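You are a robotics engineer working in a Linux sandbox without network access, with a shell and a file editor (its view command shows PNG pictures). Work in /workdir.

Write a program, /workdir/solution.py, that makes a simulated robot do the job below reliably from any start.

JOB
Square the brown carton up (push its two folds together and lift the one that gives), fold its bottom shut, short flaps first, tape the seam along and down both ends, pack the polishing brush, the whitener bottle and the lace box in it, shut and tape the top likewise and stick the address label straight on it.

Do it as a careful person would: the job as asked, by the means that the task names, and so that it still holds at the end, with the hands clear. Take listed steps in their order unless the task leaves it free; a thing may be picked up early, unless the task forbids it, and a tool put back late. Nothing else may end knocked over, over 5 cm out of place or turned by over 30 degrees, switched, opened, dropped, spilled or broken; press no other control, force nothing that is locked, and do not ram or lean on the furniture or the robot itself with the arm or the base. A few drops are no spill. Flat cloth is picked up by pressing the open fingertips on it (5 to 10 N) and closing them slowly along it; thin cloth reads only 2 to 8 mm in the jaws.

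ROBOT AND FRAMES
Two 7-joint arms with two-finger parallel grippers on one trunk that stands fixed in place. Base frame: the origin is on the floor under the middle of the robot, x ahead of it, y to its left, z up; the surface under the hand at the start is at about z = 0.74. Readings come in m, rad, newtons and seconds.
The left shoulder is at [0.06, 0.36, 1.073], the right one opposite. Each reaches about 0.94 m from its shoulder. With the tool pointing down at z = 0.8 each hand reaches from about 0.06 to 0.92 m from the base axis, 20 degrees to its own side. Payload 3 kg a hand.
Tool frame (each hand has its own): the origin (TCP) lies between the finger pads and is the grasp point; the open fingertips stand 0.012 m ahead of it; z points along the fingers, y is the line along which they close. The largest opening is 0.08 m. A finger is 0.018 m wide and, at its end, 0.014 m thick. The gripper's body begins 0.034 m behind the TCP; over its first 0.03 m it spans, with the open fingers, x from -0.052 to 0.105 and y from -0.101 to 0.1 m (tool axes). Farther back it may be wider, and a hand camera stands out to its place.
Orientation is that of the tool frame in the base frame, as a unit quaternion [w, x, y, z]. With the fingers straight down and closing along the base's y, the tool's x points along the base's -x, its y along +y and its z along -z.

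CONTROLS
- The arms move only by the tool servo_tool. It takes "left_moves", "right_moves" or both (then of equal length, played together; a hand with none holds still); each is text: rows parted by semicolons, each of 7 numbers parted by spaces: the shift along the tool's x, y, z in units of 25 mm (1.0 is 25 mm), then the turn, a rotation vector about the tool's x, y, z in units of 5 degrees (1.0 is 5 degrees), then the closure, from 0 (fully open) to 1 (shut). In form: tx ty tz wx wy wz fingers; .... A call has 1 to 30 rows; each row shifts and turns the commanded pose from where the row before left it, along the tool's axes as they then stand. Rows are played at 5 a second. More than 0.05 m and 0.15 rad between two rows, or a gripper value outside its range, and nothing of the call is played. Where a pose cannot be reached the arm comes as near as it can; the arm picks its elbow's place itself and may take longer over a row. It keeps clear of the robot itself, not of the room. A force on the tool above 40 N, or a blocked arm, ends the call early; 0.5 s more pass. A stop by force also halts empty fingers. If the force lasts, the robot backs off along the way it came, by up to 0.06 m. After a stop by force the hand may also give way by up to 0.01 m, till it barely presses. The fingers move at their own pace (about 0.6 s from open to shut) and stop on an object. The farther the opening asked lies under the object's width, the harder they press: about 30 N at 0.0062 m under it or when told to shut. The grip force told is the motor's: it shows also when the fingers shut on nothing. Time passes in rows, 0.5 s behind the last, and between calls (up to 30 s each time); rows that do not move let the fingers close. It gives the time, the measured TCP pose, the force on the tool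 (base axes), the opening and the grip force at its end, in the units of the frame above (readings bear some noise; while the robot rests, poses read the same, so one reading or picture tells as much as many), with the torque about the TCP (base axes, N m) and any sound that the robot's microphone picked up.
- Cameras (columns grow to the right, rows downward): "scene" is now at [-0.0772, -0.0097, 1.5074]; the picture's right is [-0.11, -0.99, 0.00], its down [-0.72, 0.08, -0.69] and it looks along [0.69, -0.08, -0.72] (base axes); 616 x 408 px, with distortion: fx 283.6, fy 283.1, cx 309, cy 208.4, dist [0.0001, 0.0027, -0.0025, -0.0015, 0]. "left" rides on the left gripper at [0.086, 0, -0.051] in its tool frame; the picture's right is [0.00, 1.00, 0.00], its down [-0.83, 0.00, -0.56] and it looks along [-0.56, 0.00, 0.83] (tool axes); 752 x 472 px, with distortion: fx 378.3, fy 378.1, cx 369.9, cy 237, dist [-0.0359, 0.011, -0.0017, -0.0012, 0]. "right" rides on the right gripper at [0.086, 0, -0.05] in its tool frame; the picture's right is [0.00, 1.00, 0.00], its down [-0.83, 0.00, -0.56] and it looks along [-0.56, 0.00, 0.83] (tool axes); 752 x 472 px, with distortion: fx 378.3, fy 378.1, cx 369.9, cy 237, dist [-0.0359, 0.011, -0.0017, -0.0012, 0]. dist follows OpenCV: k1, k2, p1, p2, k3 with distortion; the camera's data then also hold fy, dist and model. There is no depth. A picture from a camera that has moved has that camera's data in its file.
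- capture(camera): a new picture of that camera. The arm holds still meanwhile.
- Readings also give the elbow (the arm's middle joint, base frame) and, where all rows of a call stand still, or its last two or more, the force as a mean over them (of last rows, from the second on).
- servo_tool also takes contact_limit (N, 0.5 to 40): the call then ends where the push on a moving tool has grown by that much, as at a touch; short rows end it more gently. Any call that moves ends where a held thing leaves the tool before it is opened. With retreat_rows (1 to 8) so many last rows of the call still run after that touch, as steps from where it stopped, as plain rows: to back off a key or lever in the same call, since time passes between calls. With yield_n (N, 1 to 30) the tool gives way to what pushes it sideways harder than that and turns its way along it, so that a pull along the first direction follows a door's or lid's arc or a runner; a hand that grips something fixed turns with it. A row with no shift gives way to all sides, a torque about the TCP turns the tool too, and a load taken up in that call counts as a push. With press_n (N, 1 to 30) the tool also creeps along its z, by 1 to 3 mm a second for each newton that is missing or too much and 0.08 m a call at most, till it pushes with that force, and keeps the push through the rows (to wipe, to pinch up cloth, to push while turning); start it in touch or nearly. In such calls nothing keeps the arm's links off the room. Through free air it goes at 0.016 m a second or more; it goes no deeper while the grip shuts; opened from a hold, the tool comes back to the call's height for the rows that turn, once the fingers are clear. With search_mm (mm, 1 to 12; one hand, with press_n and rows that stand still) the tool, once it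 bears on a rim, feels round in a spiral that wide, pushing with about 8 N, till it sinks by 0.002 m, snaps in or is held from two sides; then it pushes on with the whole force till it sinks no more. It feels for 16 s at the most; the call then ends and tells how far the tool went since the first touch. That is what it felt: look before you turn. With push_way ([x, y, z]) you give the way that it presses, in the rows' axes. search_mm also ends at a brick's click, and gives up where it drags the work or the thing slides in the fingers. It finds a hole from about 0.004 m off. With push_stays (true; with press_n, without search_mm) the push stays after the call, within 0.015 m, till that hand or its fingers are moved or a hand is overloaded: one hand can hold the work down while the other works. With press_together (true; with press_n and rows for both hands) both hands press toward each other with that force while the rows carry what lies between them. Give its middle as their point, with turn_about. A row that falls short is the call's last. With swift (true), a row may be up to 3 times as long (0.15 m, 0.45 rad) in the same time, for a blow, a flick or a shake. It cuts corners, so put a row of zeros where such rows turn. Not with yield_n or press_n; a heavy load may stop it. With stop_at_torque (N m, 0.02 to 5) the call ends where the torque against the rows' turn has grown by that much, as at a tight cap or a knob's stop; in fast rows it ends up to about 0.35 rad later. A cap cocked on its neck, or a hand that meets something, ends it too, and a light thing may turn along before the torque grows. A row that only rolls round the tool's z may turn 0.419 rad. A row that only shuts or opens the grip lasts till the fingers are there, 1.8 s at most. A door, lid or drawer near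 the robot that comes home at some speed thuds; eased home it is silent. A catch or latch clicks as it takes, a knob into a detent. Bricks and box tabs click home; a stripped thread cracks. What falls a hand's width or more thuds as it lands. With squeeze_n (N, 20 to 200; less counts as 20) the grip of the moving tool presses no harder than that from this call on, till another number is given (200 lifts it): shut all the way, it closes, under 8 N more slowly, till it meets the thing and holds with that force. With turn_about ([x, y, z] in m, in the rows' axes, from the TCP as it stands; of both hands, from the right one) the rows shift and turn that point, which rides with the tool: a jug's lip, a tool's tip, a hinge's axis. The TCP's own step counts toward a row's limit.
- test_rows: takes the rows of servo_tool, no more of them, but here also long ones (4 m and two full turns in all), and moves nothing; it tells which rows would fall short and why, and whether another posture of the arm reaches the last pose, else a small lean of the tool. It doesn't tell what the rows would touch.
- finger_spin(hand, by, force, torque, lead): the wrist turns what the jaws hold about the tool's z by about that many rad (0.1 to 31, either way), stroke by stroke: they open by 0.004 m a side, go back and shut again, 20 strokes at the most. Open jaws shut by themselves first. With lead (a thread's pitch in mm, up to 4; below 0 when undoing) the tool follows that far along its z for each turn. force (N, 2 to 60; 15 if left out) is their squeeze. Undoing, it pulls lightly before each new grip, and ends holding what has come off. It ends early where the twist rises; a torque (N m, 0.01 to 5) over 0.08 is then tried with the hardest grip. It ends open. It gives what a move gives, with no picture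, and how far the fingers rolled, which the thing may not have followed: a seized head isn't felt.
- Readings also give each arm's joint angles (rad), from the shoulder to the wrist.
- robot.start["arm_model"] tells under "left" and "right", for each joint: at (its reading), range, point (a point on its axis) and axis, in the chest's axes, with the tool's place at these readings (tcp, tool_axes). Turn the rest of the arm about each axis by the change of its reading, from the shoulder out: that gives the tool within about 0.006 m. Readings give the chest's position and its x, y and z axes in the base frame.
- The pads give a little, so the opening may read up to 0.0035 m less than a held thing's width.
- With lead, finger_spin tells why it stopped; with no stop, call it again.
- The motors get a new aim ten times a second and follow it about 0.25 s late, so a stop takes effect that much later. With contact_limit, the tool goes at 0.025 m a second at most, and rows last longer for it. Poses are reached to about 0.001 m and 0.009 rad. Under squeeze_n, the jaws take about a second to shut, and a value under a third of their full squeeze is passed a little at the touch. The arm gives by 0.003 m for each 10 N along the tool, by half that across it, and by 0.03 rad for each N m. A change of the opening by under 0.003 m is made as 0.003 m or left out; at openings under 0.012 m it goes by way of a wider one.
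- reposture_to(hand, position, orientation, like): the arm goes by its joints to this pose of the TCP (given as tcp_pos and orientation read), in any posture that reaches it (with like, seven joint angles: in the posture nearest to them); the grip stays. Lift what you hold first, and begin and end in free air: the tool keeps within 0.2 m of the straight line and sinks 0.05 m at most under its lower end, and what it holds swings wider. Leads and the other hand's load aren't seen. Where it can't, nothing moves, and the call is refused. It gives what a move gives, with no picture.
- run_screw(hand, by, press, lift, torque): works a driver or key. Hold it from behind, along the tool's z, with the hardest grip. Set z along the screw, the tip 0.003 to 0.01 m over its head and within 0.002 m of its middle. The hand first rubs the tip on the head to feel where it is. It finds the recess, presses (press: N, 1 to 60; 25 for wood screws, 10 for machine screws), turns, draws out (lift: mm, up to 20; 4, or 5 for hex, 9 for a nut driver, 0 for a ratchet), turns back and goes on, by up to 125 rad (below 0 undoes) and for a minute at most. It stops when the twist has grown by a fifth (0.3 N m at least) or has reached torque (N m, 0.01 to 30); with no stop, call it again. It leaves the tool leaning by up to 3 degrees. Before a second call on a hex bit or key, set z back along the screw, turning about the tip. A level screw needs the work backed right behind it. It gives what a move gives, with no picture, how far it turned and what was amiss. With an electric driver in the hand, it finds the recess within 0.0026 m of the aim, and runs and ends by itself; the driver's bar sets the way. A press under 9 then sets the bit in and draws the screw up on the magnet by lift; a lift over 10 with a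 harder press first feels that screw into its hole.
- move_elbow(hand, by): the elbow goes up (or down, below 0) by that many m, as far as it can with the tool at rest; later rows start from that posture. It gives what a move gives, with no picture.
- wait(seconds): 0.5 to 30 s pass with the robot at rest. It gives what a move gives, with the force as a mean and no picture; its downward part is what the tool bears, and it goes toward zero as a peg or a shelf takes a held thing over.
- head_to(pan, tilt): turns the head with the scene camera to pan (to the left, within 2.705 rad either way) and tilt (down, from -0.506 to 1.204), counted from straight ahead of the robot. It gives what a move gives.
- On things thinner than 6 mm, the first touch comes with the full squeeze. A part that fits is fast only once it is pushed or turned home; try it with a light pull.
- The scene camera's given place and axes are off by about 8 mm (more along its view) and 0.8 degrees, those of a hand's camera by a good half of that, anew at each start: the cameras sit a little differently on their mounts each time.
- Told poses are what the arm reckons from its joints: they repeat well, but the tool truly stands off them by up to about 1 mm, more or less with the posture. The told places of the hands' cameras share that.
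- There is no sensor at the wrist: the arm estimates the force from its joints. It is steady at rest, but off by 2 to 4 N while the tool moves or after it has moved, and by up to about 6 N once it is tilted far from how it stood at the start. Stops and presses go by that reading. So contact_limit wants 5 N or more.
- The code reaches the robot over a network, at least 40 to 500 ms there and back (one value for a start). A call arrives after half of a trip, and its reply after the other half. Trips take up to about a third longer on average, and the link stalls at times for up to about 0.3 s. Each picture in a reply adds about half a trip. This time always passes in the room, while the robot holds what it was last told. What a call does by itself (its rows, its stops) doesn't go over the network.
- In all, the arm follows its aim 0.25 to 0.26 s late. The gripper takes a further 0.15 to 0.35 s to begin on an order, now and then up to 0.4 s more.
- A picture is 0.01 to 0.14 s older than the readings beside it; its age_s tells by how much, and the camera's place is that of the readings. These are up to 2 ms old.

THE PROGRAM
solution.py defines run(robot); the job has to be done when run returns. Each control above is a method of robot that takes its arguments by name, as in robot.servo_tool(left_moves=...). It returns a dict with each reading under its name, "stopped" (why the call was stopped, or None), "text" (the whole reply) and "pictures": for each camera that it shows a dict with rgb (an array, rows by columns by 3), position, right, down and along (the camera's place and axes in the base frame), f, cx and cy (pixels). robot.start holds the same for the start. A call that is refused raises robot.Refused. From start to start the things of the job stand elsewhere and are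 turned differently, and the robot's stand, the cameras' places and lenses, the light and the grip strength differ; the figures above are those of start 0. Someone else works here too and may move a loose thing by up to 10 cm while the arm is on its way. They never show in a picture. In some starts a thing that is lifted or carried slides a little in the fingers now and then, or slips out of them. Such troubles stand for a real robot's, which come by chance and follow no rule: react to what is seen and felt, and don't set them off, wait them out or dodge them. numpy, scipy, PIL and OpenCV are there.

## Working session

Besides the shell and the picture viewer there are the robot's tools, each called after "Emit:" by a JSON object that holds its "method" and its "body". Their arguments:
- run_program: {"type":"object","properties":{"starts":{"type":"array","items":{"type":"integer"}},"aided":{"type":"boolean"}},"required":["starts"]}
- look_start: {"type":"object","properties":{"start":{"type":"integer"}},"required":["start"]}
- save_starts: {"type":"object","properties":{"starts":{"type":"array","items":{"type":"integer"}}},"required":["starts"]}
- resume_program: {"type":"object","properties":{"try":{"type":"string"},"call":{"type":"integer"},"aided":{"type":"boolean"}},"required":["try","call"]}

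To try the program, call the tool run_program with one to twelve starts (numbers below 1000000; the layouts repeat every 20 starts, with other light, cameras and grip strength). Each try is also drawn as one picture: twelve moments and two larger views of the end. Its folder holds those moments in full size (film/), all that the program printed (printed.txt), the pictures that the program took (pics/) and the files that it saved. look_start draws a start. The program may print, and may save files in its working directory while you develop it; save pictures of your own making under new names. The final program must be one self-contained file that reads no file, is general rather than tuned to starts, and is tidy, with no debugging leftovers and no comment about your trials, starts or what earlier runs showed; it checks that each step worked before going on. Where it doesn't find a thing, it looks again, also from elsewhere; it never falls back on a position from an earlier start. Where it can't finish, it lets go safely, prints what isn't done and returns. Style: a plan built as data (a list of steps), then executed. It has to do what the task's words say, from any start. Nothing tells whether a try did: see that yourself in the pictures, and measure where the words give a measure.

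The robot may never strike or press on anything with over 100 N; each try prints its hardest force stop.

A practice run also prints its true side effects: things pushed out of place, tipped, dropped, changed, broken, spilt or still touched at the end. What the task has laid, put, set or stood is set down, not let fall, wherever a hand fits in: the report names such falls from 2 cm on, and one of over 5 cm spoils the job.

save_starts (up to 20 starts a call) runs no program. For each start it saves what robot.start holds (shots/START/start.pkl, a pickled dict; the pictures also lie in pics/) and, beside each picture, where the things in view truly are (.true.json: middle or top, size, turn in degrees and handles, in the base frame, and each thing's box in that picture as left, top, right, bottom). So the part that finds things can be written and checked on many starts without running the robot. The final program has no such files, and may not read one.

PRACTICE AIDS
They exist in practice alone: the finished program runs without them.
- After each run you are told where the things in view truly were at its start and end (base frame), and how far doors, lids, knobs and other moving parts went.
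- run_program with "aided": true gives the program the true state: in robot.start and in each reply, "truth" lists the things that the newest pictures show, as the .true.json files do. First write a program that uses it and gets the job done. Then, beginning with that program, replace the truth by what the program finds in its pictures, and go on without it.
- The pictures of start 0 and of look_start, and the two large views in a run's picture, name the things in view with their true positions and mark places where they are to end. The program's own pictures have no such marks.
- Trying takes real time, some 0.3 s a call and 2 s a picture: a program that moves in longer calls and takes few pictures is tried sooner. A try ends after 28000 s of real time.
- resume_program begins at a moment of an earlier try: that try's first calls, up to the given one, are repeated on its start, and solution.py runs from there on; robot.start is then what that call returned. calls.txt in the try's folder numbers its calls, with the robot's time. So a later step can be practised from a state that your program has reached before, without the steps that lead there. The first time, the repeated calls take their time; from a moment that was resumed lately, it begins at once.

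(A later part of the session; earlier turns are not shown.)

```bash
cd /workdir && cat parts/40_hands* parts/44_views*
```

```text
# ---------------------------------------------------------------- moving

class Hands:
    """Drives both arms and keeps track of what they were told."""

    def __init__(self, robot):
        self.robot = robot
        self.planner = Planner(robot.start)
        self.now = robot.start
        self.aim = {h: self.pose(h) for h in HANDS}
        self.load = {h: NO_LOAD for h in HANDS}
        self.trail = []

    def pose(self, hand):
        w, x, y, z = self.now[hand + "_orientation"]
        return Pose(np.array(self.now[hand + "_tcp_pos"]), Rotation.from_quat([x, y, z, w]).as_matrix(),
                    self.now[hand + "_finger_gap"])

    def posture(self, hand):
        return np.array(self.now[hand + "_joint angles"])

    def force(self, hand):
        return np.array(self.now[hand + "_contact_force"])

    def torque(self, hand):
        return np.array(self.now[hand + "_torque"])

    def gap(self, hand):
        return self.now[hand + "_finger_gap"]

    def wait(self, seconds):
        self.now = self.robot.wait(seconds=seconds)

    def follow(self, tracks, step=0.04, swing=0.13, hold=0, **options):
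        """Takes the hands through their poses together. Tells whether a touch ended it early."""
        rows = {h: [self.aim[h]] for h in tracks}
        for goals in zip(*tracks.values()):
            legs = {h: (rows[h][-1], goal, Rotation.from_matrix(rows[h][-1].R.T @ goal.R).as_rotvec())
                    for h, goal in zip(tracks, goals)}
            count = max(math.ceil(max(np.linalg.norm(b.p - a.p) / step, np.linalg.norm(w) / swing, 0.5) - 1e-6)
                        for a, b, w in legs.values())
            for h, (a, b, w) in legs.items():
                rows[h] += [Pose(a.p + (b.p - a.p) * k, a.R @ Rotation.from_rotvec(w * k).as_matrix(), b.gap)
                            for k in np.arange(1, count + 1) / count]
        for h in rows:
            rows[h] += [rows[h][-1]] * hold
        for first in range(0, len(next(iter(rows.values()))) - 1, 30):
            part = {h: rows[h][first:first + 31] for h in rows}
            self.now = self.robot.servo_tool(**{h + "_moves": self.text(part[h]) for h in part}, **options)
            short = "out of reach" in self.now["text"]
            passed = [{**self.aim, **dict(zip(part, poses))} for poses in zip(*part.values())]
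            if short or self.now["stopped"]:
                del passed[2 + np.argmin([sum(math.dist(aims[h].p, self.pose(h).p) for h in part) for aims in passed[1:]]):]
                passed[-1].update({h: self.pose(h)._replace(gap=passed[-1][h].gap) for h in part})
            self.trail += passed[:-1]
            self.aim = passed[-1]
            if "contact_limit" in options and "changed by" in (self.now["stopped"] or ""):
                return True
            if short or self.now["stopped"]:
                self.fail({h: self.posture(h) for h in part},
                          self.now["stopped"] or next(line for line in self.now["text"].split("\n") if "out of reach" in line))
        return False

    def fail(self, postures, why):
        """Gives a move up, and has the planner prefer other postures from now on."""
        for hand, posture in postures.items():
            self.planner.shunned[hand].append(posture)
        raise Trouble(why)

    @staticmethod
    def text(poses):
        rows = []
        for a, b in zip(poses, poses[1:]):
            spin = Rotation.from_matrix(a.R.T @ b.R).as_rotvec(degrees=True) / 5
            closure = min(1.0, max(0.0, 1 - b.gap / OPEN))
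            rows.append(" ".join(f"{v:.5f}" for v in (*(a.R.T @ (b.p - a.p) / 0.025), *spin, closure)))
        return ";".join(rows)

    def play(self, tracks, first, last=None, **options):
        return self.follow({h: poses[first:last] for h, poses in tracks.items()}, **options)

    def move(self, hand, *poses, **options):
        return self.follow({hand: poses}, **options)

    def shift(self, hand, by, gap=None, **options):
        return self.move(hand, shifted(self.aim[hand], by, gap), **options)

    def grip(self, gaps, hold=3, **options):
        self.follow({h: [self.aim[h]._replace(gap=gap)] for h, gap in gaps.items()}, hold=hold, **options)

    def back_out(self, holding):
        """Goes back to free air along the way that the hands came, less its loops; those that hold something stay shut."""
        trail, way = self.trail, [self.aim]
        while trail:
            k = next((k for k, aims in enumerate(trail) if all(alike(aims[h], way[-1][h]) for h in HANDS)), len(trail) - 1)
            if any(trail[k][h].gap > way[-1][h].gap + 0.015 for h in HANDS):
                way += 4 * [{h: way[-1][h]._replace(gap=trail[k][h].gap) for h in HANDS}]
            trail, way = trail[:k], way + [trail[k]]
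        try:
            self.follow({h: [aims[h]._replace(gap=0.0) if h in holding else aims[h] for aims in way] for h in HANDS})
        except Trouble:
            self.grip({h: 0.0 if h in holding else min(self.gap(h) + 0.02, OPEN) for h in HANDS})
            self.follow({h: [shifted(self.aim[h], 0.07 * Z)] for h in HANDS}, step=0.01)
        finally:
            self.trail = []

    def alight(self, poses):
        """Comes down on something hard, so slowly at last that it does not knock."""
        self.follow({h: [shifted(pose, 0.02 * Z)] for h, pose in poses.items()}, step=0.02)
        self.follow({h: [shifted(pose, 0.007 * Z)] for h, pose in poses.items()}, step=0.005)
        self.follow({h: [pose] for h, pose in poses.items()}, step=0.0012, hold=1)

    def feel_down(self, hand, pose, above, below):
        """Lowers the hand until it bears on something near a pose. Gives the height of the first touch over that pose."""
        self.move(hand, shifted(pose, above * Z), step=0.01, hold=1)
        free = self.force(hand)[2]
        while self.force(hand)[2] < free + 6:
            if self.aim[hand].p[2] < pose.p[2] - below:
                raise Trouble(f"the {hand} hand felt nothing")
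            self.shift(hand, -0.003 * Z, hold=1)
        return self.aim[hand].p[2] + (self.force(hand)[2] - free) / STIFFNESS - pose.p[2]

    def balls(self, hand, q):
        """Balls that cover an arm, its hand and its load in postures q (n x 7)."""
        arm = self.planner.arms[hand]
        _, _, p, R = arm.forward(q)
        own = hand_balls(p, R, np.full(len(q), max(self.gap(hand), self.aim[hand].gap)), self.load[hand])
        links = arm.balls(q)
        return own, (np.concatenate([links[0], own[0]], 1), np.concatenate([links[1], own[1]]))

    def all_balls(self):
        sets = [self.planner.arms["left"].bases]
        for h in HANDS:
            centres, radii = self.balls(h, self.posture(h)[None])[1]
            sets.append((centres[0], radii))
        return [np.concatenate(column) for column in zip(*sets)]

    def rooms(self, hand, q, other, blocks):
        """For postures (n x 7), the clearance from the robot itself, from the other arm and from each block."""
        own, whole = self.balls(hand, q)
        return np.column_stack([self.planner.arms[hand].room(q, own, []),
                                between(*whole, *self.balls(OTHER[hand], other[None])[1]) - 0.01,
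                                *(clearance(*whole, [block]) for block in (TRUNK, *blocks))])

    def route(self, hand, begin, end, other, blocks):
        """Postures to pass through so that the arm gets from begin to end clear of everything, or None."""
        if np.abs(end - begin).max() < 0.02:
            return [end]
        ends = np.array([begin, end])
        tight = self.rooms(hand, ends, other, blocks)
        if tight[1].min() < -0.0105:
            return None

        def free(a, b, samples=22):
            line = (a[..., None, :] + (b - a)[..., None, :] * np.linspace(0, 1, samples)[:, None]).reshape(-1, 7)
            away = np.linalg.norm((line[:, None] - ends)[..., :6], axis=2)
            needed = np.minimum((tight - 0.004 + 0.015 * away[..., None]).min(1), 0.03)
            return (self.rooms(hand, line, other, blocks) > needed).reshape(-1, samples * tight.shape[1]).all(1)

        path = [begin, end] if free(begin, end)[0] else self.planner.connect(hand, begin, end, free)
        stops = [0]
        while path and stops[-1] < len(path) - 1:
            beyond = free(path[stops[-1]], np.array(path[stops[-1] + 1:]))
            stops.append(stops[-1] + 1 + np.flatnonzero(beyond).max(initial=0))
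        return path and [path[k] for k in stops[1:]]

    def swing(self, hand, end, pose=None, halvings=1):
        """Goes to a posture by the joints, in legs short enough to stay on the checked line. Tells whether it could."""
        begin = self.posture(hand)
        _, _, p, R = self.planner.arms[hand].forward(np.linspace(begin, end, 9))
        far = np.abs((end - begin) * vec(1, 1, 1, 1, 0.7, 0.7, 0.4)).max()
        if far < 0.01 and not pose:
            return True
        if far < 1 and p[:, 2].min() > p[::8, 2].min() - 0.03 and np.linalg.norm(p[4] - p[::8].mean(0)) < 0.12:
            p, R, _ = pose or (p[-1], R[-1], None)
            x, y, z, w = Rotation.from_matrix(R).as_quat()
            try:
                self.now = self.robot.reposture_to(hand=hand, position=p.tolist(), orientation=[w, x, y, z], like=end.tolist())
            except self.robot.Refused:
                halvings -= 1
            else:
                self.aim[hand] = (self.pose(hand) if self.now["stopped"] else Pose(p, R, 0))._replace(gap=self.aim[hand].gap)
                if self.now["stopped"]:
                    self.fail({hand: end}, self.now["stopped"])
                return np.abs(self.posture(hand) - end).max() < 0.25
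        return halvings >= 0 and self.swing(hand, (begin + end) / 2, None, halvings) and self.swing(hand, end, pose, halvings)

    def parkings(self, hand):
        """Postures high up on the arm's own side: the usual one, one farther out and one drawn in."""
        arm = self.planner.arms[hand]
        p = np.array([(0.4, 0.52, 1.22), (0.38, 0.66, 1.26), (0.3, 0.48, 1.35)]) * (1, -arm.inward, 1)
        return arm.solve(np.tile(vec(0, -0.2, 0, 2.0, 0, 1.2, 0), (3, 1)), p, tool_axes(-Z, -X), 12)[0]

    def parked_balls(self, hand):
        centres, radii = self.balls(hand, self.parkings(hand)[:1])[1]
        return centres, radii + 0.015

    def moves_to(self, choices, blocks, busy):
        """Postures that take the arms, one at a time, to where their choices begin. One without parks, unless it is busy."""
        stations = [np.array([self.posture(h)] if h == busy else
                             [self.posture(h), *self.parkings(h), *(choices[h].postures[:1] if h in choices else ())])
                    for h in HANDS]
        goal = tuple(len(own) - 1 if h in choices or h == busy else 1 for h, own in zip(HANDS, stations))

        def effort(a, b):
            return sum(1 + np.linalg.norm(own[i] - own[j]) for own, i, j in zip(stations, a, b) if i != j)

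        queue, moves = [(0, 0, (0, 0), (0, 0), 0)], {}
        while queue and goal not in moves:
            _, spent, before, state, k = heapq.heappop(queue)
            if state in moves:
                continue
            route = self.route(HANDS[k], stations[k][before[k]], stations[k][state[k]], stations[1 - k][state[1 - k]],
                               [FLOOR, *blocks]) if moves else []
            if route is not None:
                moves[state] = moves.get(before, []) + [(HANDS[k], q) for q in route]
                for k, own in enumerate(stations):
                    for after in ((*state[:k], i, *state[k + 1:]) for i in range(1, len(own))):
                        far = spent + effort(state, after)
                        heapq.heappush(queue, (far + effort(after, goal), far, state, after, k))
        return moves.get(goal)

    def rehearse(self, tracks):
        """Asks the robot whether it can follow the tracks, before they are begun."""
        if any(len(poses) > 1 for poses in tracks.values()):
            verdict = self.robot.test_rows(**{h + "_moves": self.text(poses) for h, poses in tracks.items()})["text"]
            if "every row is in reach" not in verdict:
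                self.fail({h: self.posture(h) for h in tracks}, verdict)

    def take_up(self, choices, blocks, busy=None):
        def pose_at(hand, q):
            return choices[hand].way.poses[0] if hand in choices and (q == choices[hand].postures[0]).all() else None

        self.trail = []
        for _ in range(4):
            moves = self.moves_to(choices, blocks, busy)
            if moves and all(self.swing(hand, q, pose_at(hand, q)) for hand, q in moves):
                return self.rehearse({h: [self.aim[h], *choice.way.poses[1:31]] for h, choice in choices.items()})
        self.fail({h: choice.postures[0] for h, choice in choices.items()}, "the arms found no free way")

    def park(self, blocks, busy=None):
        self.take_up({}, blocks, busy)


# ---------------------------------------------------------------- pictures

class View:
    """An undistorted picture with its camera's place, the colours relative to the table's, and what the arms hide."""

    def __init__(self, picture, mount, balls):
        self.mount = mount
        self.told_place = np.array(picture["position"])
        self.told_axes = np.column_stack([picture[axis] for axis in ("right", "down", "along")])
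        self.focus = vec(picture["f"], picture.get("fy", picture["f"]))
        self.centre = vec(picture["cx"], picture["cy"])
        K = np.array([[self.focus[0], 0, self.centre[0]], [0, self.focus[1], self.centre[1]], [0, 0, 1]])
        rgb = cv2.undistort(np.asarray(picture["rgb"], np.float32), K, np.array(picture.get("dist", np.zeros(5))))
        self.size = np.array(rgb.shape[1::-1])
        red, green, blue = np.moveaxis(np.log(cv2.GaussianBlur(rgb, (0, 0), 0.8) + 8), 2, 0)
        colour = np.dstack([green, red - green, blue - green])
        self.rays = self.ray(np.dstack(np.meshgrid(*(np.arange(n) for n in self.size))))
        self.arm_depth = self.depth_of(*balls)
        wood = (np.abs(colour - vec(4.9, 0.1, -0.35)) < vec(1.1, 0.22, 0.26)).all(2) & (self.arm_depth > 2)
        self.colour = (colour - (np.median(colour[wood], 0) if wood.any() else 0)).astype(np.float32)
        redness = self.colour[..., 1] - 0.5 * self.colour[..., 2]
        self.tone = np.dstack([2 * np.exp(self.colour[..., 0] / 2), 2.5 * redness])
        self.redness = cv2.GaussianBlur(redness, (0, 0), 1.2)

    def camera(self):
        """The camera's place and axes, set right by what is known of its mount."""
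        return (self.told_place + self.told_axes @ self.mount[:3],
                self.told_axes @ cv2.Rodrigues(self.mount[3:].copy())[0])

    def ray(self, pixels):
        flat = (pixels - self.centre) / self.focus
        rays = np.concatenate([flat, np.ones_like(flat[..., :1])], -1) @ self.camera()[1].T
        return rays / np.linalg.norm(rays, axis=-1, keepdims=True)

    def project(self, points):
        place, axes = self.camera()
        own = (points - place) @ axes
        return own[..., :2] / np.maximum(own[..., 2:], 0.01) * self.focus + self.centre

    def on_level(self, rays, z):
        place = self.camera()[0]
        return place + rays * (z - place[2]) / np.minimum(rays[..., 2:], -1e-3)

    def depth_of(self, centres, radii):
        """For each pixel, how far away the nearest of the balls is."""
        offsets = centres - self.camera()[0]
        far = np.linalg.norm(offsets, axis=1)
        apart = far > radii + 0.035
        offsets, far, radii = offsets[apart], far[apart], radii[apart] + 0.004 + 0.012 * far[apart]
        hit = self.rays[2::4, 2::4] @ offsets.T > np.sqrt(far ** 2 - radii ** 2)
        return cv2.resize(np.where(hit, far - radii, 9).min(2, initial=9), self.size, interpolation=cv2.INTER_NEAREST)

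    def sample(self, image, pixels):
        flat = pixels.reshape(len(pixels), -1, 2).astype(np.float32)
        values = cv2.remap(image.astype(np.float32, copy=False), flat, None, cv2.INTER_LINEAR)
        return values.reshape(pixels.shape[:-1] + image.shape[2:])

    def shows(self, points):
        """Whether points lie in the picture and in front of the arms."""
        depth = self.sample(cv2.erode(self.arm_depth, np.ones((3, 3))), self.project(points))
        return depth > np.linalg.norm(points - self.camera()[0], axis=-1)


# ---------------------------------------------------------------- the loose things

Kind = namedtuple("Kind", "parts colour yaws")
Sighting = namedtuple("Sighting", "pose view outline patch match seen")


def prism(x, y, length, width, low, high, rounding=0.0):
    """The corners of an upright block or cylinder that stands on the table, in its thing's axes."""
    corners = [vec(x + np.sign(cos(a)) * (length / 2 - rounding), y + np.sign(sin(a)) * (width / 2 - rounding), 0)
               + rounding * heading(a) for a in (np.arange(7.5, 360, 15) if rounding else range(45, 360, 90))]
    return np.array([corner + (TABLE + z) * Z for corner in corners for z in (low, high)])


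def white(light, red, blue):
    return (light > np.maximum(-0.35, cv2.dilate(light, np.ones((7, 7))) - 0.5)) & (blue > 0.11) & (abs(red + 0.11) < 0.14)


def orange(light, red, blue):
    glare = (light > 0) & (red > -0.05) & (red + blue > 0.11)
    return (red > 0.17) & (red - blue > 0.38) | glare


def brown(light, red, blue):
    return (red + 0.5 * blue > 0.085) & (red < 0.4) & (blue > -0.13) & (red > 0.02)


def teal(light, red, blue):
    return red < -0.3


BRUSH, BOTTLE, BOX, LABEL = "polishing brush", "whitener bottle", "lace box", "address label"
GUN, LEAFLET, FALLEN = "tape gun", "leaflet", "fallen bottle"
GOODS = (BOX, BRUSH, BOTTLE)
SYMMETRY = {BOX: 180, BRUSH: 180, BOTTLE: 0.01, LABEL: 180, GUN: 360, FALLEN: 360}
HALF_TURN, FULL_TURN = range(-90, 90, 30), range(0, 360, 30)
FALLEN_CAP = vec(0.028, 0, TABLE + 0.021)
KINDS = {
    BOX: Kind([prism(0, 0, 0.085, 0.048, 0.001, 0.03)], orange, HALF_TURN),
    BRUSH: Kind([prism(0, 0, 0.118, 0.041, 0.021, 0.035, 0.011)], brown, HALF_TURN),
    BOTTLE: Kind([prism(0, 0, 0.028, 0.028, 0.0555, 0.071, 0.014)], teal, (0,)),
    GUN: Kind([prism(0.036, 0.0095, 0.074, 0.074, 0.0535, 0.0545, 0.037),
               prism(-0.087, -0.017, 0.129, 0.02, 0.016, 0.044, 0.004)],
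              lambda light, red, blue: (red > 0.36) & (blue > -0.12) | (red > 0.1) & (blue > 0.14), FULL_TURN),
    LABEL: Kind([prism(0, 0, 0.114, 0.076, 0.0745, 0.075)], white, (-30, 0, 30)),
    LEAFLET: Kind([np.array([(x, y, z) for y in (-0.21, 0.21) for x, z in ((0, TABLE), (0.1, 1.03))])], white, (0,)),
    FALLEN: Kind([np.array([(x, r * cos(a), FALLEN_CAP[2] + r * sin(a)) for a in FULL_TURN
                            for x, r in ((-0.0355, 0.02), (0.008, 0.02), (0.0355, 0.014))])],
                 lambda *colour: white(*colour) | teal(*colour), FULL_TURN),
}
ON_ITS_SIDE = {
    BOX: Kind([prism(0, 0, 0.085, 0.03, 0.001, 0.048)], orange, HALF_TURN),
    BRUSH: Kind([prism(0, 0, 0.118, 0.037, 0.002, 0.038, 0.008)], lambda *colour: brown(*colour) | (colour[0] < -0.8), HALF_TURN),
}


def posed(points, pose):
    """Points of a thing that stands at (x, y, yaw)."""
    return points @ turn(Z, pose[2]).T + vec(pose[0], pose[1], 0)


def hulls(view, kind, pose):
    flat = [view.project(posed(part, pose)) for part in kind.parts]
    return [points[cv2.convexHull(points.astype(np.float32), returnPoints=False)[:, 0]] for points in flat]


def misfit(view, kind, pose, outline):
    """How many pixels the outline lies outside of the thing, less an even spread that blur accounts for."""
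    distances = []
    for hull in hulls(view, kind, pose):
        sides = np.roll(hull, -1, 0) - hull
        normals = sides[:, ::-1] * (1, -1) / (np.linalg.norm(sides, axis=1, keepdims=True) + 1e-9)
        distances.append((outline @ normals.T - (hull * normals).sum(1)).max(1))
    distances = np.min(distances, 0)
    return distances - np.clip(np.average(distances, weights=1 / (1 + (distances / 2) ** 4)), -1.5, 1.5)


def shape_of(view, outlines):
    mask = np.zeros(view.arm_depth.shape, np.uint8)
    for outline in outlines:
        cv2.fillConvexPoly(mask, np.clip(outline, -5000, 5000).round().astype(np.int32), 1)
    return mask > 0


def outlines_of(mask):
    return [c[:, 0] for c in cv2.findContours(mask.astype(np.uint8), cv2.RETR_EXTERNAL, cv2.CHAIN_APPROX_NONE)[0]]


def grown(mask, by=1):
    return cv2.dilate(mask.astype(np.uint8), np.ones((2 * by + 1, 2 * by + 1))) > 0


def agreement(view, kind, pose, patch, free):
    """How well a thing at a pose matches a patch of the picture, and how much of it would be in sight."""
    shapes = hulls(view, kind, pose)
    model = shape_of(view, shapes) & free
    return ((model & grown(patch) | patch & grown(model)).sum() / (1 + (model | patch).sum()),
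            model.sum() / (1 + sum(cv2.contourArea(shape.astype(np.float32)) for shape in shapes)))


def sightings(view, kind, free):
    """Every patch of the kind's colour in the free part of a picture, with the pose that fits it, the best first."""
    inner = cv2.erode(free.astype(np.uint8), np.ones((5, 5)), borderValue=0)
    mask = cv2.morphologyEx((kind.colour(*np.moveaxis(view.colour, 2, 0)) & free).astype(np.uint8),
                            cv2.MORPH_CLOSE, np.ones((3, 3)))
    mask = cv2.morphologyEx(mask, cv2.MORPH_OPEN, np.ones((3, 3)))
    corners = np.concatenate(kind.parts)
    middle, reach = corners.mean(0), np.linalg.norm(np.ptp(corners, axis=0)[:2])
    patches = [outline for outline in outlines_of(mask) if len(outline) > 14]
    places = np.array([view.on_level(view.ray(patch.mean(0)), middle[2]) for patch in patches])
    found = []
    for patch, place in zip(patches, places):
        if len(kind.parts) == 1:
            group = outlines_of(shape_of(view, [cv2.convexHull(patch)]))
        else:
            group = [p for p, other in zip(patches, places) if np.linalg.norm(other - place) < 0.7 * reach]
        outline = np.concatenate(group)
        spread = view.on_level(view.ray(outline), middle[2])
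        outline = outline[inner[outline[:, 1], outline[:, 0]] > 0].astype(float)
        if len(outline) < 12 or not 0.4 < np.linalg.norm(np.ptp(spread, axis=0)) / reach < 2.6:
            continue
        outline = outline[::1 + len(outline) // 90]
        fits = [least_squares(lambda xy: misfit(view, kind, (*xy, yaw), outline), (spread.mean(0) - turn(Z, yaw) @ middle)[:2],
                              x_scale=0.01, loss="soft_l1", max_nfev=8) for yaw in kind.yaws]
        fit, yaw = min(zip(fits, kind.yaws), key=lambda tried: tried[0].cost)
        pose = (*fit.x, yaw)
        for loss in ("soft_l1", "cauchy"):
            pose = least_squares(lambda pose: misfit(view, kind, pose, outline), pose, x_scale=(0.01, 0.01, 10), loss=loss,
                                 max_nfev=15).x
        pose[2] = wrap(pose[2])
        filled = (cv2.fillPoly(np.zeros_like(mask), group, 1) > 0) & free
        found.append(Sighting(pose, view, outline, filled, *agreement(view, kind, pose, filled, free)))
    return sorted(found, key=lambda s: -s.match * min(1, s.seen + 0.2))


def bare_wood(view, xs, ys):
    """For a grid of points at the table's height, whether they show bare wood and whether they show at all."""
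    grid = np.stack(np.broadcast_arrays(xs[:, None], ys, TABLE), -1)
    light, red, blue = np.moveaxis(view.sample(view.colour, view.project(grid)), 2, 0)
    shown = view.shows(grid)
    return (light > -0.45) & (np.abs(red) < 0.12) & (np.abs(blue) < 0.1) & shown, shown


def table_top(view):
    """The table, from where its wood begins ahead of the robot and ends to the right."""
    xs, ys = np.arange(0.1, 1.3, 0.004), np.arange(0.3, -1.4, -0.01)
    wood, shown = bare_wood(view, xs, ys)
    ahead = ys > -0.45
    rows = np.flatnonzero(wood[:, ahead].sum(1) > 0.5 * np.maximum(shown[:, ahead].sum(1), 20))
    if not len(rows):
        raise Trouble("the table is not to be seen")
    front = xs[rows[0]]
    deep = (xs > front + 0.25) & (xs < front + 0.6)
    right = ys[np.flatnonzero(wood[deep].sum(0) > 0.3 * np.maximum(shown[deep].sum(0), 10))[-1]]
    return upright_block((front + 0.34, right + 1.0), 0, 0.68, 2.0, TABLE - 0.04, TABLE)


def other_work(view, edge, beyond):
    """A low block over whatever covers the table to the left of the job's things."""
    xs, ys = edge + np.arange(0.05, 0.35, 0.005), beyond + np.arange(0.07, 0.5, 0.003)
    wood, shown = bare_wood(view, xs, ys)
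    covered = np.flatnonzero(wood.sum(0) < 0.5 * np.maximum(shown.sum(0), 10))
    return upright_block((edge + 0.22, ys[covered.min(initial=len(ys) - 1)] + 0.39), 0, 0.4, 0.8, TABLE, TABLE + 0.03)


def calibrate(seen, mounts):
    """Adjusts the cameras' mounts so that all sightings of each thing agree. Gives the things' poses."""
    names = list(seen)
    spread = np.concatenate([np.repeat((0.006, 0.01) if camera == "scene" else (0.003, 0.005), 3) for camera in mounts])

    def residuals(numbers):
        for mount, values in zip(mounts.values(), numbers[:18].reshape(3, 6)):
            mount[:] = values
        misses = [misfit(s.view, KINDS[name], pose, s.outline) for name, pose in zip(names, numbers[18:].reshape(-1, 3))
                  for s in seen[name]]
        return np.concatenate([numbers[:18] / spread]
                              + [np.sign(m) * np.sqrt(np.log1p(m ** 2) * 20 / len(m)) for m in misses])

    numbers = np.concatenate([np.zeros(18)] + [np.median([s.pose for s in seen[name]], 0) for name in names])
    scale = np.concatenate([spread, np.tile((0.005, 0.005, 3), len(names))])
    numbers = least_squares(residuals, numbers, x_scale=scale, max_nfev=40, ftol=1e-4).x
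    residuals(numbers)
    return dict(zip(names, numbers[18:].reshape(-1, 3)))
```

```bash
cd /workdir && cat parts/46_carton* parts/60_bench*
```

```text
# ---------------------------------------------------------------- the carton

LENGTH, WIDTH, HEIGHT = 0.24, 0.17, 0.101
CARD, FLAP, TAPE = 0.0035, 0.085, 0.048
LYING, BOTTOM_UP, UPRIGHT = "lying", "bottom up", "upright"
SHUT, FOLDED = (90, 90, 90, 90), 36
TAPED = 0.26
RIM = {BOTTOM_UP: 0.9255, UPRIGHT: 0.8415}


def face_shares(firsts, seconds):
    """Weights that turn a panel's four corners into a grid of points on it."""
    return np.array([((1 - a) * (1 - b), a * (1 - b), a * b, (1 - a) * b) for a in firsts for b in seconds])


class Carton(namedtuple("Carton", "stance x y yaw shear flaps", defaults=(90, (0, 0, 0, 0)))):
    """The carton's middle, the heading of its length, the angle between its walls and those of its upper flaps.

    Walls and flaps are counted from the front one, which lies on the side away from `across`.
    """

    @property
    def along(self):
        return heading(self.yaw)

    @property
    def across(self):
        return heading(self.yaw + 90)

    @property
    def middle(self):
        return vec(self.x, self.y, 0)

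    @property
    def shut(self):
        return min(self.flaps[::2]) > 78

    def at(self, along, across, up):
        """A point measured from the middle of the standing carton's rim."""
        return self.middle + along * self.along + across * self.across + (RIM[self.stance] + up) * Z

    def frame(self):
        """The middle of the tube and its axes, the last of which runs through it."""
        if self.stance == LYING:
            return (self.middle + (TABLE + CARD + WIDTH * sin(self.shear) / 2) * Z,
                    np.column_stack([self.along, Z, -self.across]))
        return self.at(0, 0, -HEIGHT / 2), np.column_stack([self.along, self.across, Z])

    def panels(self):
        """The outer faces of the walls, the upper flaps and, while they are open, the lower flaps."""
        if self.shut:
            return self.shut_panels()
        long, short = LENGTH * X, WIDTH * heading(self.shear)
        corners = np.array([0 * X, long, long + short, short]) - (long + short) / 2
        walls, upper, lower = [], [], []
        for k, angle in enumerate(self.flaps):
            a, b = corners[k], corners[(k + 1) % 4]
            run = unit(b - a)
            out, half = cross(run, Z), (HEIGHT / 2 - CARD * (k % 2)) * Z
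            walls.append(np.array([a - half, b - half, b + half, a + half]) + CARD * out)
            for flaps, way, fold in ((upper, 1, angle), (lower, -1, 0)):
                hinge = np.array([a + 0.002 * run, b - 0.002 * run]) + way * half
                hinge += CARD * (out * cos(fold) + way * Z * sin(fold))
                flaps.append(np.vstack([hinge, hinge[::-1] + FLAP * (way * Z * cos(fold) - out * sin(fold))]))
        middle, axes = self.frame()
        return np.array(walls + upper + lower * (self.stance != UPRIGHT)) @ axes.T + middle

    def shut_panels(self):
        """The four sides, the two bare parts of the top, and the tape between them."""
        def corner(end, across, z):
            return self.middle + end * (LENGTH / 2 + CARD) * self.along + across * heading(self.yaw + self.shear) + z * Z

        top, side = RIM[self.stance] + CARD, WIDTH / 2 + CARD
        ring = [(-1, -side), (1, -side), (1, side), (-1, side)]
        sides = [[corner(*a, TABLE), corner(*b, TABLE), corner(*b, top), corner(*a, top)] for a, b in zip(ring, ring[1:] + ring)]
        strips = [[corner(-1, a, top), corner(1, a, top), corner(1, b, top), corner(-1, b, top)]
                  for a, b in ((-side, -TAPE / 2), (side, TAPE / 2), (-TAPE / 2, TAPE / 2))]
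        return np.array(sides + strips)

    def block(self):
        middle, axes = self.frame()
        own = ((self.panels() - middle) @ axes).reshape(-1, 3)
        return Block(middle + axes @ (own.min(0) + own.max(0)) / 2, axes, np.ptp(own, axis=0) / 2)

    def body(self):
        """The block of the standing carton without its upper flaps and its rim."""
        return lowered(self._replace(flaps=SHUT).block(), 0.012)

    def overhang(self, edge):
        return edge - self.panels()[..., 0].min()

    def points(self):
        return (face_shares(np.linspace(0, 1, 9), (0, 0.5, 1)) @ self.panels()).reshape(-1, 3)

    def room(self, blocks):
        """How far the carton keeps from the blocks."""
        return clearance(self.points(), 0.0, blocks)

    def numbers(self):
        return vec(self.x, self.y, self.yaw, self.shear, *self.flaps)

    def with_numbers(self, numbers):
        return Carton(self.stance, *numbers[:4], tuple(numbers[4:]))


def in_sight(view, panels, points):
    """Whether points are hidden neither by the arms nor by the panels."""
    visible, sight = view.shows(points), view.camera()[0] - points
    sight /= np.linalg.norm(sight, axis=-1, keepdims=True)
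    for a, b, _, d in panels:
        inverse = np.linalg.inv(np.column_stack([b - a, d - a, unit(cross(b - a, d - a))]))
        own, way = (points - a) @ inverse.T, sight @ inverse.T
        far = -own[..., 2] / (way[..., 2] + 1e-9)
        hit = own[..., :2] + far[..., None] * way[..., :2]
        visible &= (far < 0.002) | (np.abs(hit - 0.5) > 0.498).any(-1)
    return visible


def edge_pieces(view, carton):
    """The visible pieces of the carton's edges, as a function that gives five points of each for any such carton."""
    panels = carton.panels()
    picks = []
    for p, flat in enumerate(view.project(panels)):
        for k in range(4):
            hinge = k % 2 == 0 if p < 4 else k == 0
            bent = 4 <= p < 8 and carton.flaps[p - 4] > 40 or p < 4 and k == 0 and carton.stance == UPRIGHT
            if (k != 3 if p < 4 else p < 6) if carton.shut else bent or not hinge:
                count = round(np.linalg.norm(flat[k] - flat[(k + 1) % 4]) / 16)
                picks += [(p, k, (n + np.linspace(0.1, 0.9, 5)) / count) for n in range(count)]
    p, k, share = (np.array(column) for column in zip(*picks))

    def points(panels):
        return panels[p, k][:, None] + share[..., None] * (panels[p, (k + 1) % 4] - panels[p, k])[:, None]

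    visible = in_sight(view, panels, points(panels)).sum(1) > 3
    p, k, share = p[visible], k[visible], share[visible]
    return (lambda other: points(other.panels())), p


def normals_of(pixels):
    run = pixels[..., -1, :] - pixels[..., 0, :]
    return run[..., ::-1] * (1, -1) / (np.linalg.norm(run, axis=-1, keepdims=True) + 1e-9)


def edge_strength(view, pixels, normals):
    """From 0 to 1, how much of an edge the picture shows along each piece."""
    step = view.sample(view.tone, pixels + normals[..., None, :]) - view.sample(view.tone, pixels - normals[..., None, :])
    mean = np.linalg.norm(step.mean(-2), axis=-1)
    return mean / (mean + 0.08)


def carton_scores(view, carton, shifts):
    """How well the picture's edges and colours bear out the carton, for each of some shifts. A shut top may bear the label."""
    marks = edge_pieces(view, carton)[0](carton)[:, ::2]
    faces = face_shares((0.08, 0.29, 0.5, 0.71, 0.92), (0.2, 0.8)) @ carton.panels()
    panel, spot = np.nonzero(in_sight(view, carton.panels(), faces))
    if min(len(marks), len(spot)) < 8:
        return np.zeros(len(shifts))
    redness = view.sample(view.redness, view.project(faces[panel, spot] + shifts[:, None]))
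    colour = np.where(carton.shut & (panel == 6), np.interp(redness, (0, TAPED), (-1, 1)),
                      np.interp(redness, (-0.08, 0, 0.035, 0.16, TAPED), (-1, 0, 1, 1, -1)))
    colour[(redness < -0.1) & (panel > 3) & carton.shut] = 0.5
    pixels = view.project(marks + shifts[:, None, None])
    return (np.minimum(edge_strength(view, pixels, normals_of(pixels)) / 0.62, 1).mean(1) + 0.6 * colour.mean(1)) / 1.6


def search_carton(view, guesses, reach):
    """The few best of the guesses, each shifted by up to a reach to where it fits the picture best."""
    steps = np.arange(-reach, reach + 0.001, 0.005)
    shifts = np.array([(x, y, 0) for x in steps for y in steps])
    rated = []
    for guess in guesses:
        scores = carton_scores(view, guess, shifts)
        x, y, _ = shifts[scores.argmax()]
        rated.append((scores.max(), guess._replace(x=guess.x + x, y=guess.y + y)))
    return [guess for _, guess in sorted(rated, key=lambda pair: -pair[0])[:4]]


def refine_carton(view, carton):
    """Draws the carton's edges onto the picture's. Gives the carton and how well it then fits."""
    prior = carton.numbers()
    rigid = carton.shear < 4 or carton.stance == UPRIGHT or carton.shut
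    spread = vec(0.02, 0.02, 5, 0.1 if rigid else 5, *[0.3 if carton.stance == LYING else 4] * 4)
    for reach in (4, 2.5, 2):
        points, _ = edge_pieces(view, carton)
        pixels = view.project(points(carton))
        normals = normals_of(pixels)
        offsets = np.arange(-reach, reach + 0.1, 0.25)
        profile = edge_strength(view, pixels + offsets[:, None, None, None] * normals[:, None], normals)
        best = (profile / (1 - profile) * np.exp(-0.5 * (offsets[:, None] / reach) ** 2)).argmax(0)
        weight = profile[best, np.arange(len(best))] * (best > 0) * (best < len(offsets) - 1)
        found = (pixels[:, 2] * normals).sum(1) + offsets[best]

        def residuals(numbers):
            miss = (view.project(points(carton.with_numbers(numbers))[:, 2]) * normals).sum(1) - found
            return np.concatenate([2 * weight * np.sign(miss) * np.sqrt(np.log1p(miss ** 2)), (numbers - prior) / spread])

        carton = carton.with_numbers(least_squares(residuals, carton.numbers(), x_scale=spread, max_nfev=8).x)
    return carton, carton_scores(view, carton, np.zeros((1, 3)))[0]

# ---------------------------------------------------------------- what is known of the workplace

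def blocks_of(name, pose):
    """Blocks that cover a thing where it stands."""
    def block(x, y, yaw, length, width, height):
        return upright_block(posed(vec(x, y, 0), pose), pose[2] + yaw, length, width, TABLE, TABLE + height)

    if name == GUN:
        return ([block(0.036, 0.011, yaw, 0.104, 0.06, 0.058) for yaw in (0, 60, 120)]
                + [block(-0.088, -0.017, 0, 0.135, 0.035, 0.048), block(0.115, -0.03, -30, 0.09, 0.04, 0.058)])
    if name == LEAFLET:
        axes = turn(Z, pose[2]) @ turn(Y, 19)
        return [Block(posed(TABLE * Z, pose) + axes @ vec(0.074, 0, 0.15), axes, vec(0.08, 0.215, 0.16))]
    return [block(*{BOX: (0, 0, 0, 0.085, 0.048, 0.03), BRUSH: (0, 0, 0, 0.12, 0.042, 0.038),
                    BOTTLE: (0, 0, 0, 0.04, 0.04, 0.071), FALLEN: (0, 0, 0, 0.071, 0.042, 0.042),
                    LABEL: (0.014, 0, 0, 0.142, 0.12, 0.076)}[name])]


def looking_ways(target, gap):
    """The hand's camera circles over a point."""
    ways = []
    for first in range(0, 360, 45):
        poses = []
        for azimuth in range(first, first + 151, 30):
            R = tool_axes(leaning(heading(azimuth), -17), heading(azimuth))
            poses.append(placed(target - 0.34 * leaning(heading(azimuth), 17), R, CAMERA, gap))
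        ways.append(Way(poses))
    return ways


def for_both(ways, *arguments):
    return {hand: ways(*arguments, hand) for hand in HANDS}


class Bench:
    """The robot's knowledge of the table and what is on it, and the means to keep that up to date."""

    def __init__(self, robot):
        self.robot = robot
        self.hands = Hands(robot)
        self.planner = self.hands.planner
        self.mounts = {camera: np.zeros(6) for camera in ("scene", *HANDS)}
        self.table, self.fixed, self.leaflets = None, [], {}
        self.carton, self.maybe = None, []
        self.things, self.held, self.rated = {}, {}, {}
        self.lost, self.homes, self.found_again = {}, {}, {}

    @property
    def edge(self):
        return self.table.centre[0] - self.table.half[0]

    def blocks(self, *without):
        """Everything that is not to be touched."""
        return self.fixed + [block for name, pose in self.things.items() if name not in without
                             for block in blocks_of(name, pose)]

    def everything(self):
        return self.blocks() + ([self.carton.block()] if self.carton else [])

    # looking

    def view(self, camera="scene"):
        return View(self.robot.capture(camera=camera)["pictures"][camera], self.mounts[camera], self.hands.all_balls())

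    def free(self, view):
        """Where a picture shows the table's top, hidden neither by the arms nor by the carton."""
        floor = view.on_level(view.rays, TABLE)
        free = (view.arm_depth > 2) & (np.abs(floor - self.table.centre)[..., :2] < self.table.half[:2] - 0.004).all(2)
        if self.carton and self.carton.shear > 10:
            free &= ~grown(shape_of(view, view.project(self.carton.panels())), 2)
        return free

    def kind(self, name):
        return self.found_again.get(name, KINDS[name])

    def sight(self, view, name, near=None, seen=0.7, kind=None):
        """The best sighting of a thing, or None. The fallen bottle's ends are told apart by its cap."""
        for s in sightings(view, kind or self.kind(name), self.free(view)):
            apart = clearance(vec(*s.pose[:2], TABLE + 0.02)[None], 0.0, self.blocks(name)) > 0
            if s.match > 0.66 and s.seen > seen and apart and (near is None or math.dist(s.pose[:2], near[:2]) < 0.16):
                for pose in (s.pose, s.pose + 180 * Z):
                    if name != FALLEN or teal(*view.sample(view.colour, view.project(posed(FALLEN_CAP[None], pose)))[0]):
                        return s._replace(pose=pose)
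        return None

    def note_room(self, view):
        """Walls behind and to the right of the table, cupboards behind the robot, and the leaflets."""
        self.table = table_top(view)
        right = self.table.centre[1] - self.table.half[1]
        self.fixed = [upright_block((self.edge + 1.2, 0), 0, 1, 4, 0, 2.5),
                      upright_block((0.5, right - 0.52), 0, 4, 1, 0, 2.5),
                      upright_block((self.edge - 0.96, right - 0.05), 0, 1, 1, 0, 2.5)]
        for s in sightings(view, KINDS[LEAFLET], self.free(view)):
            if s.match > 0.73 and s.seen > 0.15 and s.pose[0] > self.edge + 0.3 and abs(s.pose[2]) < 40:
                self.leaflets[bool(s.pose[1] > 0.15)] = s.pose
        self.fixed += [block for pose in self.leaflets.values() for block in blocks_of(LEAFLET, pose)]

    def aim_head(self, pan=0.0, tilt=0.0):
        self.hands.now = self.robot.head_to(pan=math.atan2(-0.1, self.edge + 0.3) + pan,
                                            tilt=math.atan2(0.7, self.edge + 0.28) + tilt)

    def review(self, view):
        """Notes the new places of things that the picture no longer shows at their old ones, and names them."""
        moved = []
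        for name, pose in self.things.items():
            s = self.sight(view, name, pose, seen=0.6)
            if s and math.dist(s.pose[:2], pose[:2]) > 0.012:
                if s.match > agreement(view, self.kind(name), pose, s.patch, self.free(view))[0] + 0.1:
                    self.things[name] = s.pose
                    moved.append(name)
        return moved

    def look_down(self, target, slant):
        """A hand camera's view from above a point, or None."""
        rated = self.choose_either(gazing_ways(target, slant), bulk=[self.carton.block()])
        return rated[1] and self.view(*self.take_up(rated))

    def fit_carton(self, view, guesses, reach):
        fits = [refine_carton(view, guess) for guess in search_carton(view, guesses, reach)]
        return max(fits, key=lambda fit: fit[1], default=(None, 0))

    def expect(self, likeliest, *others):
        """Notes the states that the next move may leave the carton in."""
        self.maybe = [likeliest, self.carton, *others]
        self.carton = likeliest

    def locate(self):
        """Clears the view and finds the carton and the loose things anew."""
        self.hands.park(self.everything())
        view = self.view()
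        carton, score = self.fit_carton(view, self.maybe, 0.035)
        if score < 0.8:
            turned = [c._replace(yaw=c.yaw + yaw) for c in self.maybe for yaw in range(-24, 25, 6)]
            carton, score = max((carton, score), self.fit_carton(view, turned, 0.12), key=lambda fit: fit[1])
        if score < 0.65:
            raise Trouble("the carton is not to be made out")
        self.carton, self.maybe = carton, [carton]
        self.review(view)
        return carton

    def recheck(self):
        """Makes sure that nothing was moved while the arms were on their way."""
        view = self.view()
        shifts = np.array([(x, y, 0) for x in np.arange(-0.11, 0.111, 0.005) for y in np.arange(-0.11, 0.111, 0.005)])
        scores = carton_scores(view, self.carton, shifts)
        here = scores[np.linalg.norm(shifts, axis=1) < 0.008].max()
        moved = self.review(view) + ["carton"] * bool(scores.max() > max(here + 0.1, 0.6))
        if moved:
            raise Trouble("moved meanwhile: " + ", ".join(moved))

    # reaching

    def choose(self, ways, bulk=(), without=(), each=12, close=(), load=None):
        """The merit and the best choice for each hand that has ways; another hand is taken as parked."""
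        rated = {}
        for h in ways:
            rated[h] = self.planner.rate(h, ways[h], self.blocks(*without), bulk, load or self.hands.load[h], each, close)
            if not rated[h]:
                return 0, None
        if len(rated) == 2:
            return self.planner.pair(rated["left"], rated["right"])
        merit, choice = beside(rated[h], *self.hands.parked_balls(OTHER[h]))
        return merit, choice and {h: choice}

    def choose_either(self, ways, **options):
        return max((self.choose({h: ways}, **options) for h in HANDS), key=lambda rated: rated[0])

    def pickings(self, name, hand, carton, moved=0 * X):
        """The good choices with which a hand can pick a thing up beside the carton, the best first."""
        key = (name, hand, repr(self.things), repr(moved))
        if key not in self.rated:
            ways = fetching_ways(self.things[name] + moved, GRIPS[name])
            choices = self.planner.rate(hand, ways, self.blocks(name), each=THOROUGH)
            self.rated[key] = varied([choice for choice in choices if choice.merit > 0.4], 40)
        block = carton.block()
        return [choice for choice in self.rated[key] if clearance(*choice.balls, [block]).min() > 0.008]

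    def take_up(self, rated, busy=None):
        """Brings the hands to the beginnings of their chosen ways. Gives the ways' poses."""
        if not rated[1]:
            raise Trouble("the arms cannot reach there")
        self.hands.take_up(rated[1], self.everything(), busy)
        return {h: choice.way.poses for h, choice in rated[1].items()}

    def begin(self, rated):
        """Takes up the chosen ways, sets the fingers and looks once more."""
        tracks = self.take_up(rated)
        self.hands.play(tracks, 0, 1, hold=2)
        self.recheck()
        return tracks
```

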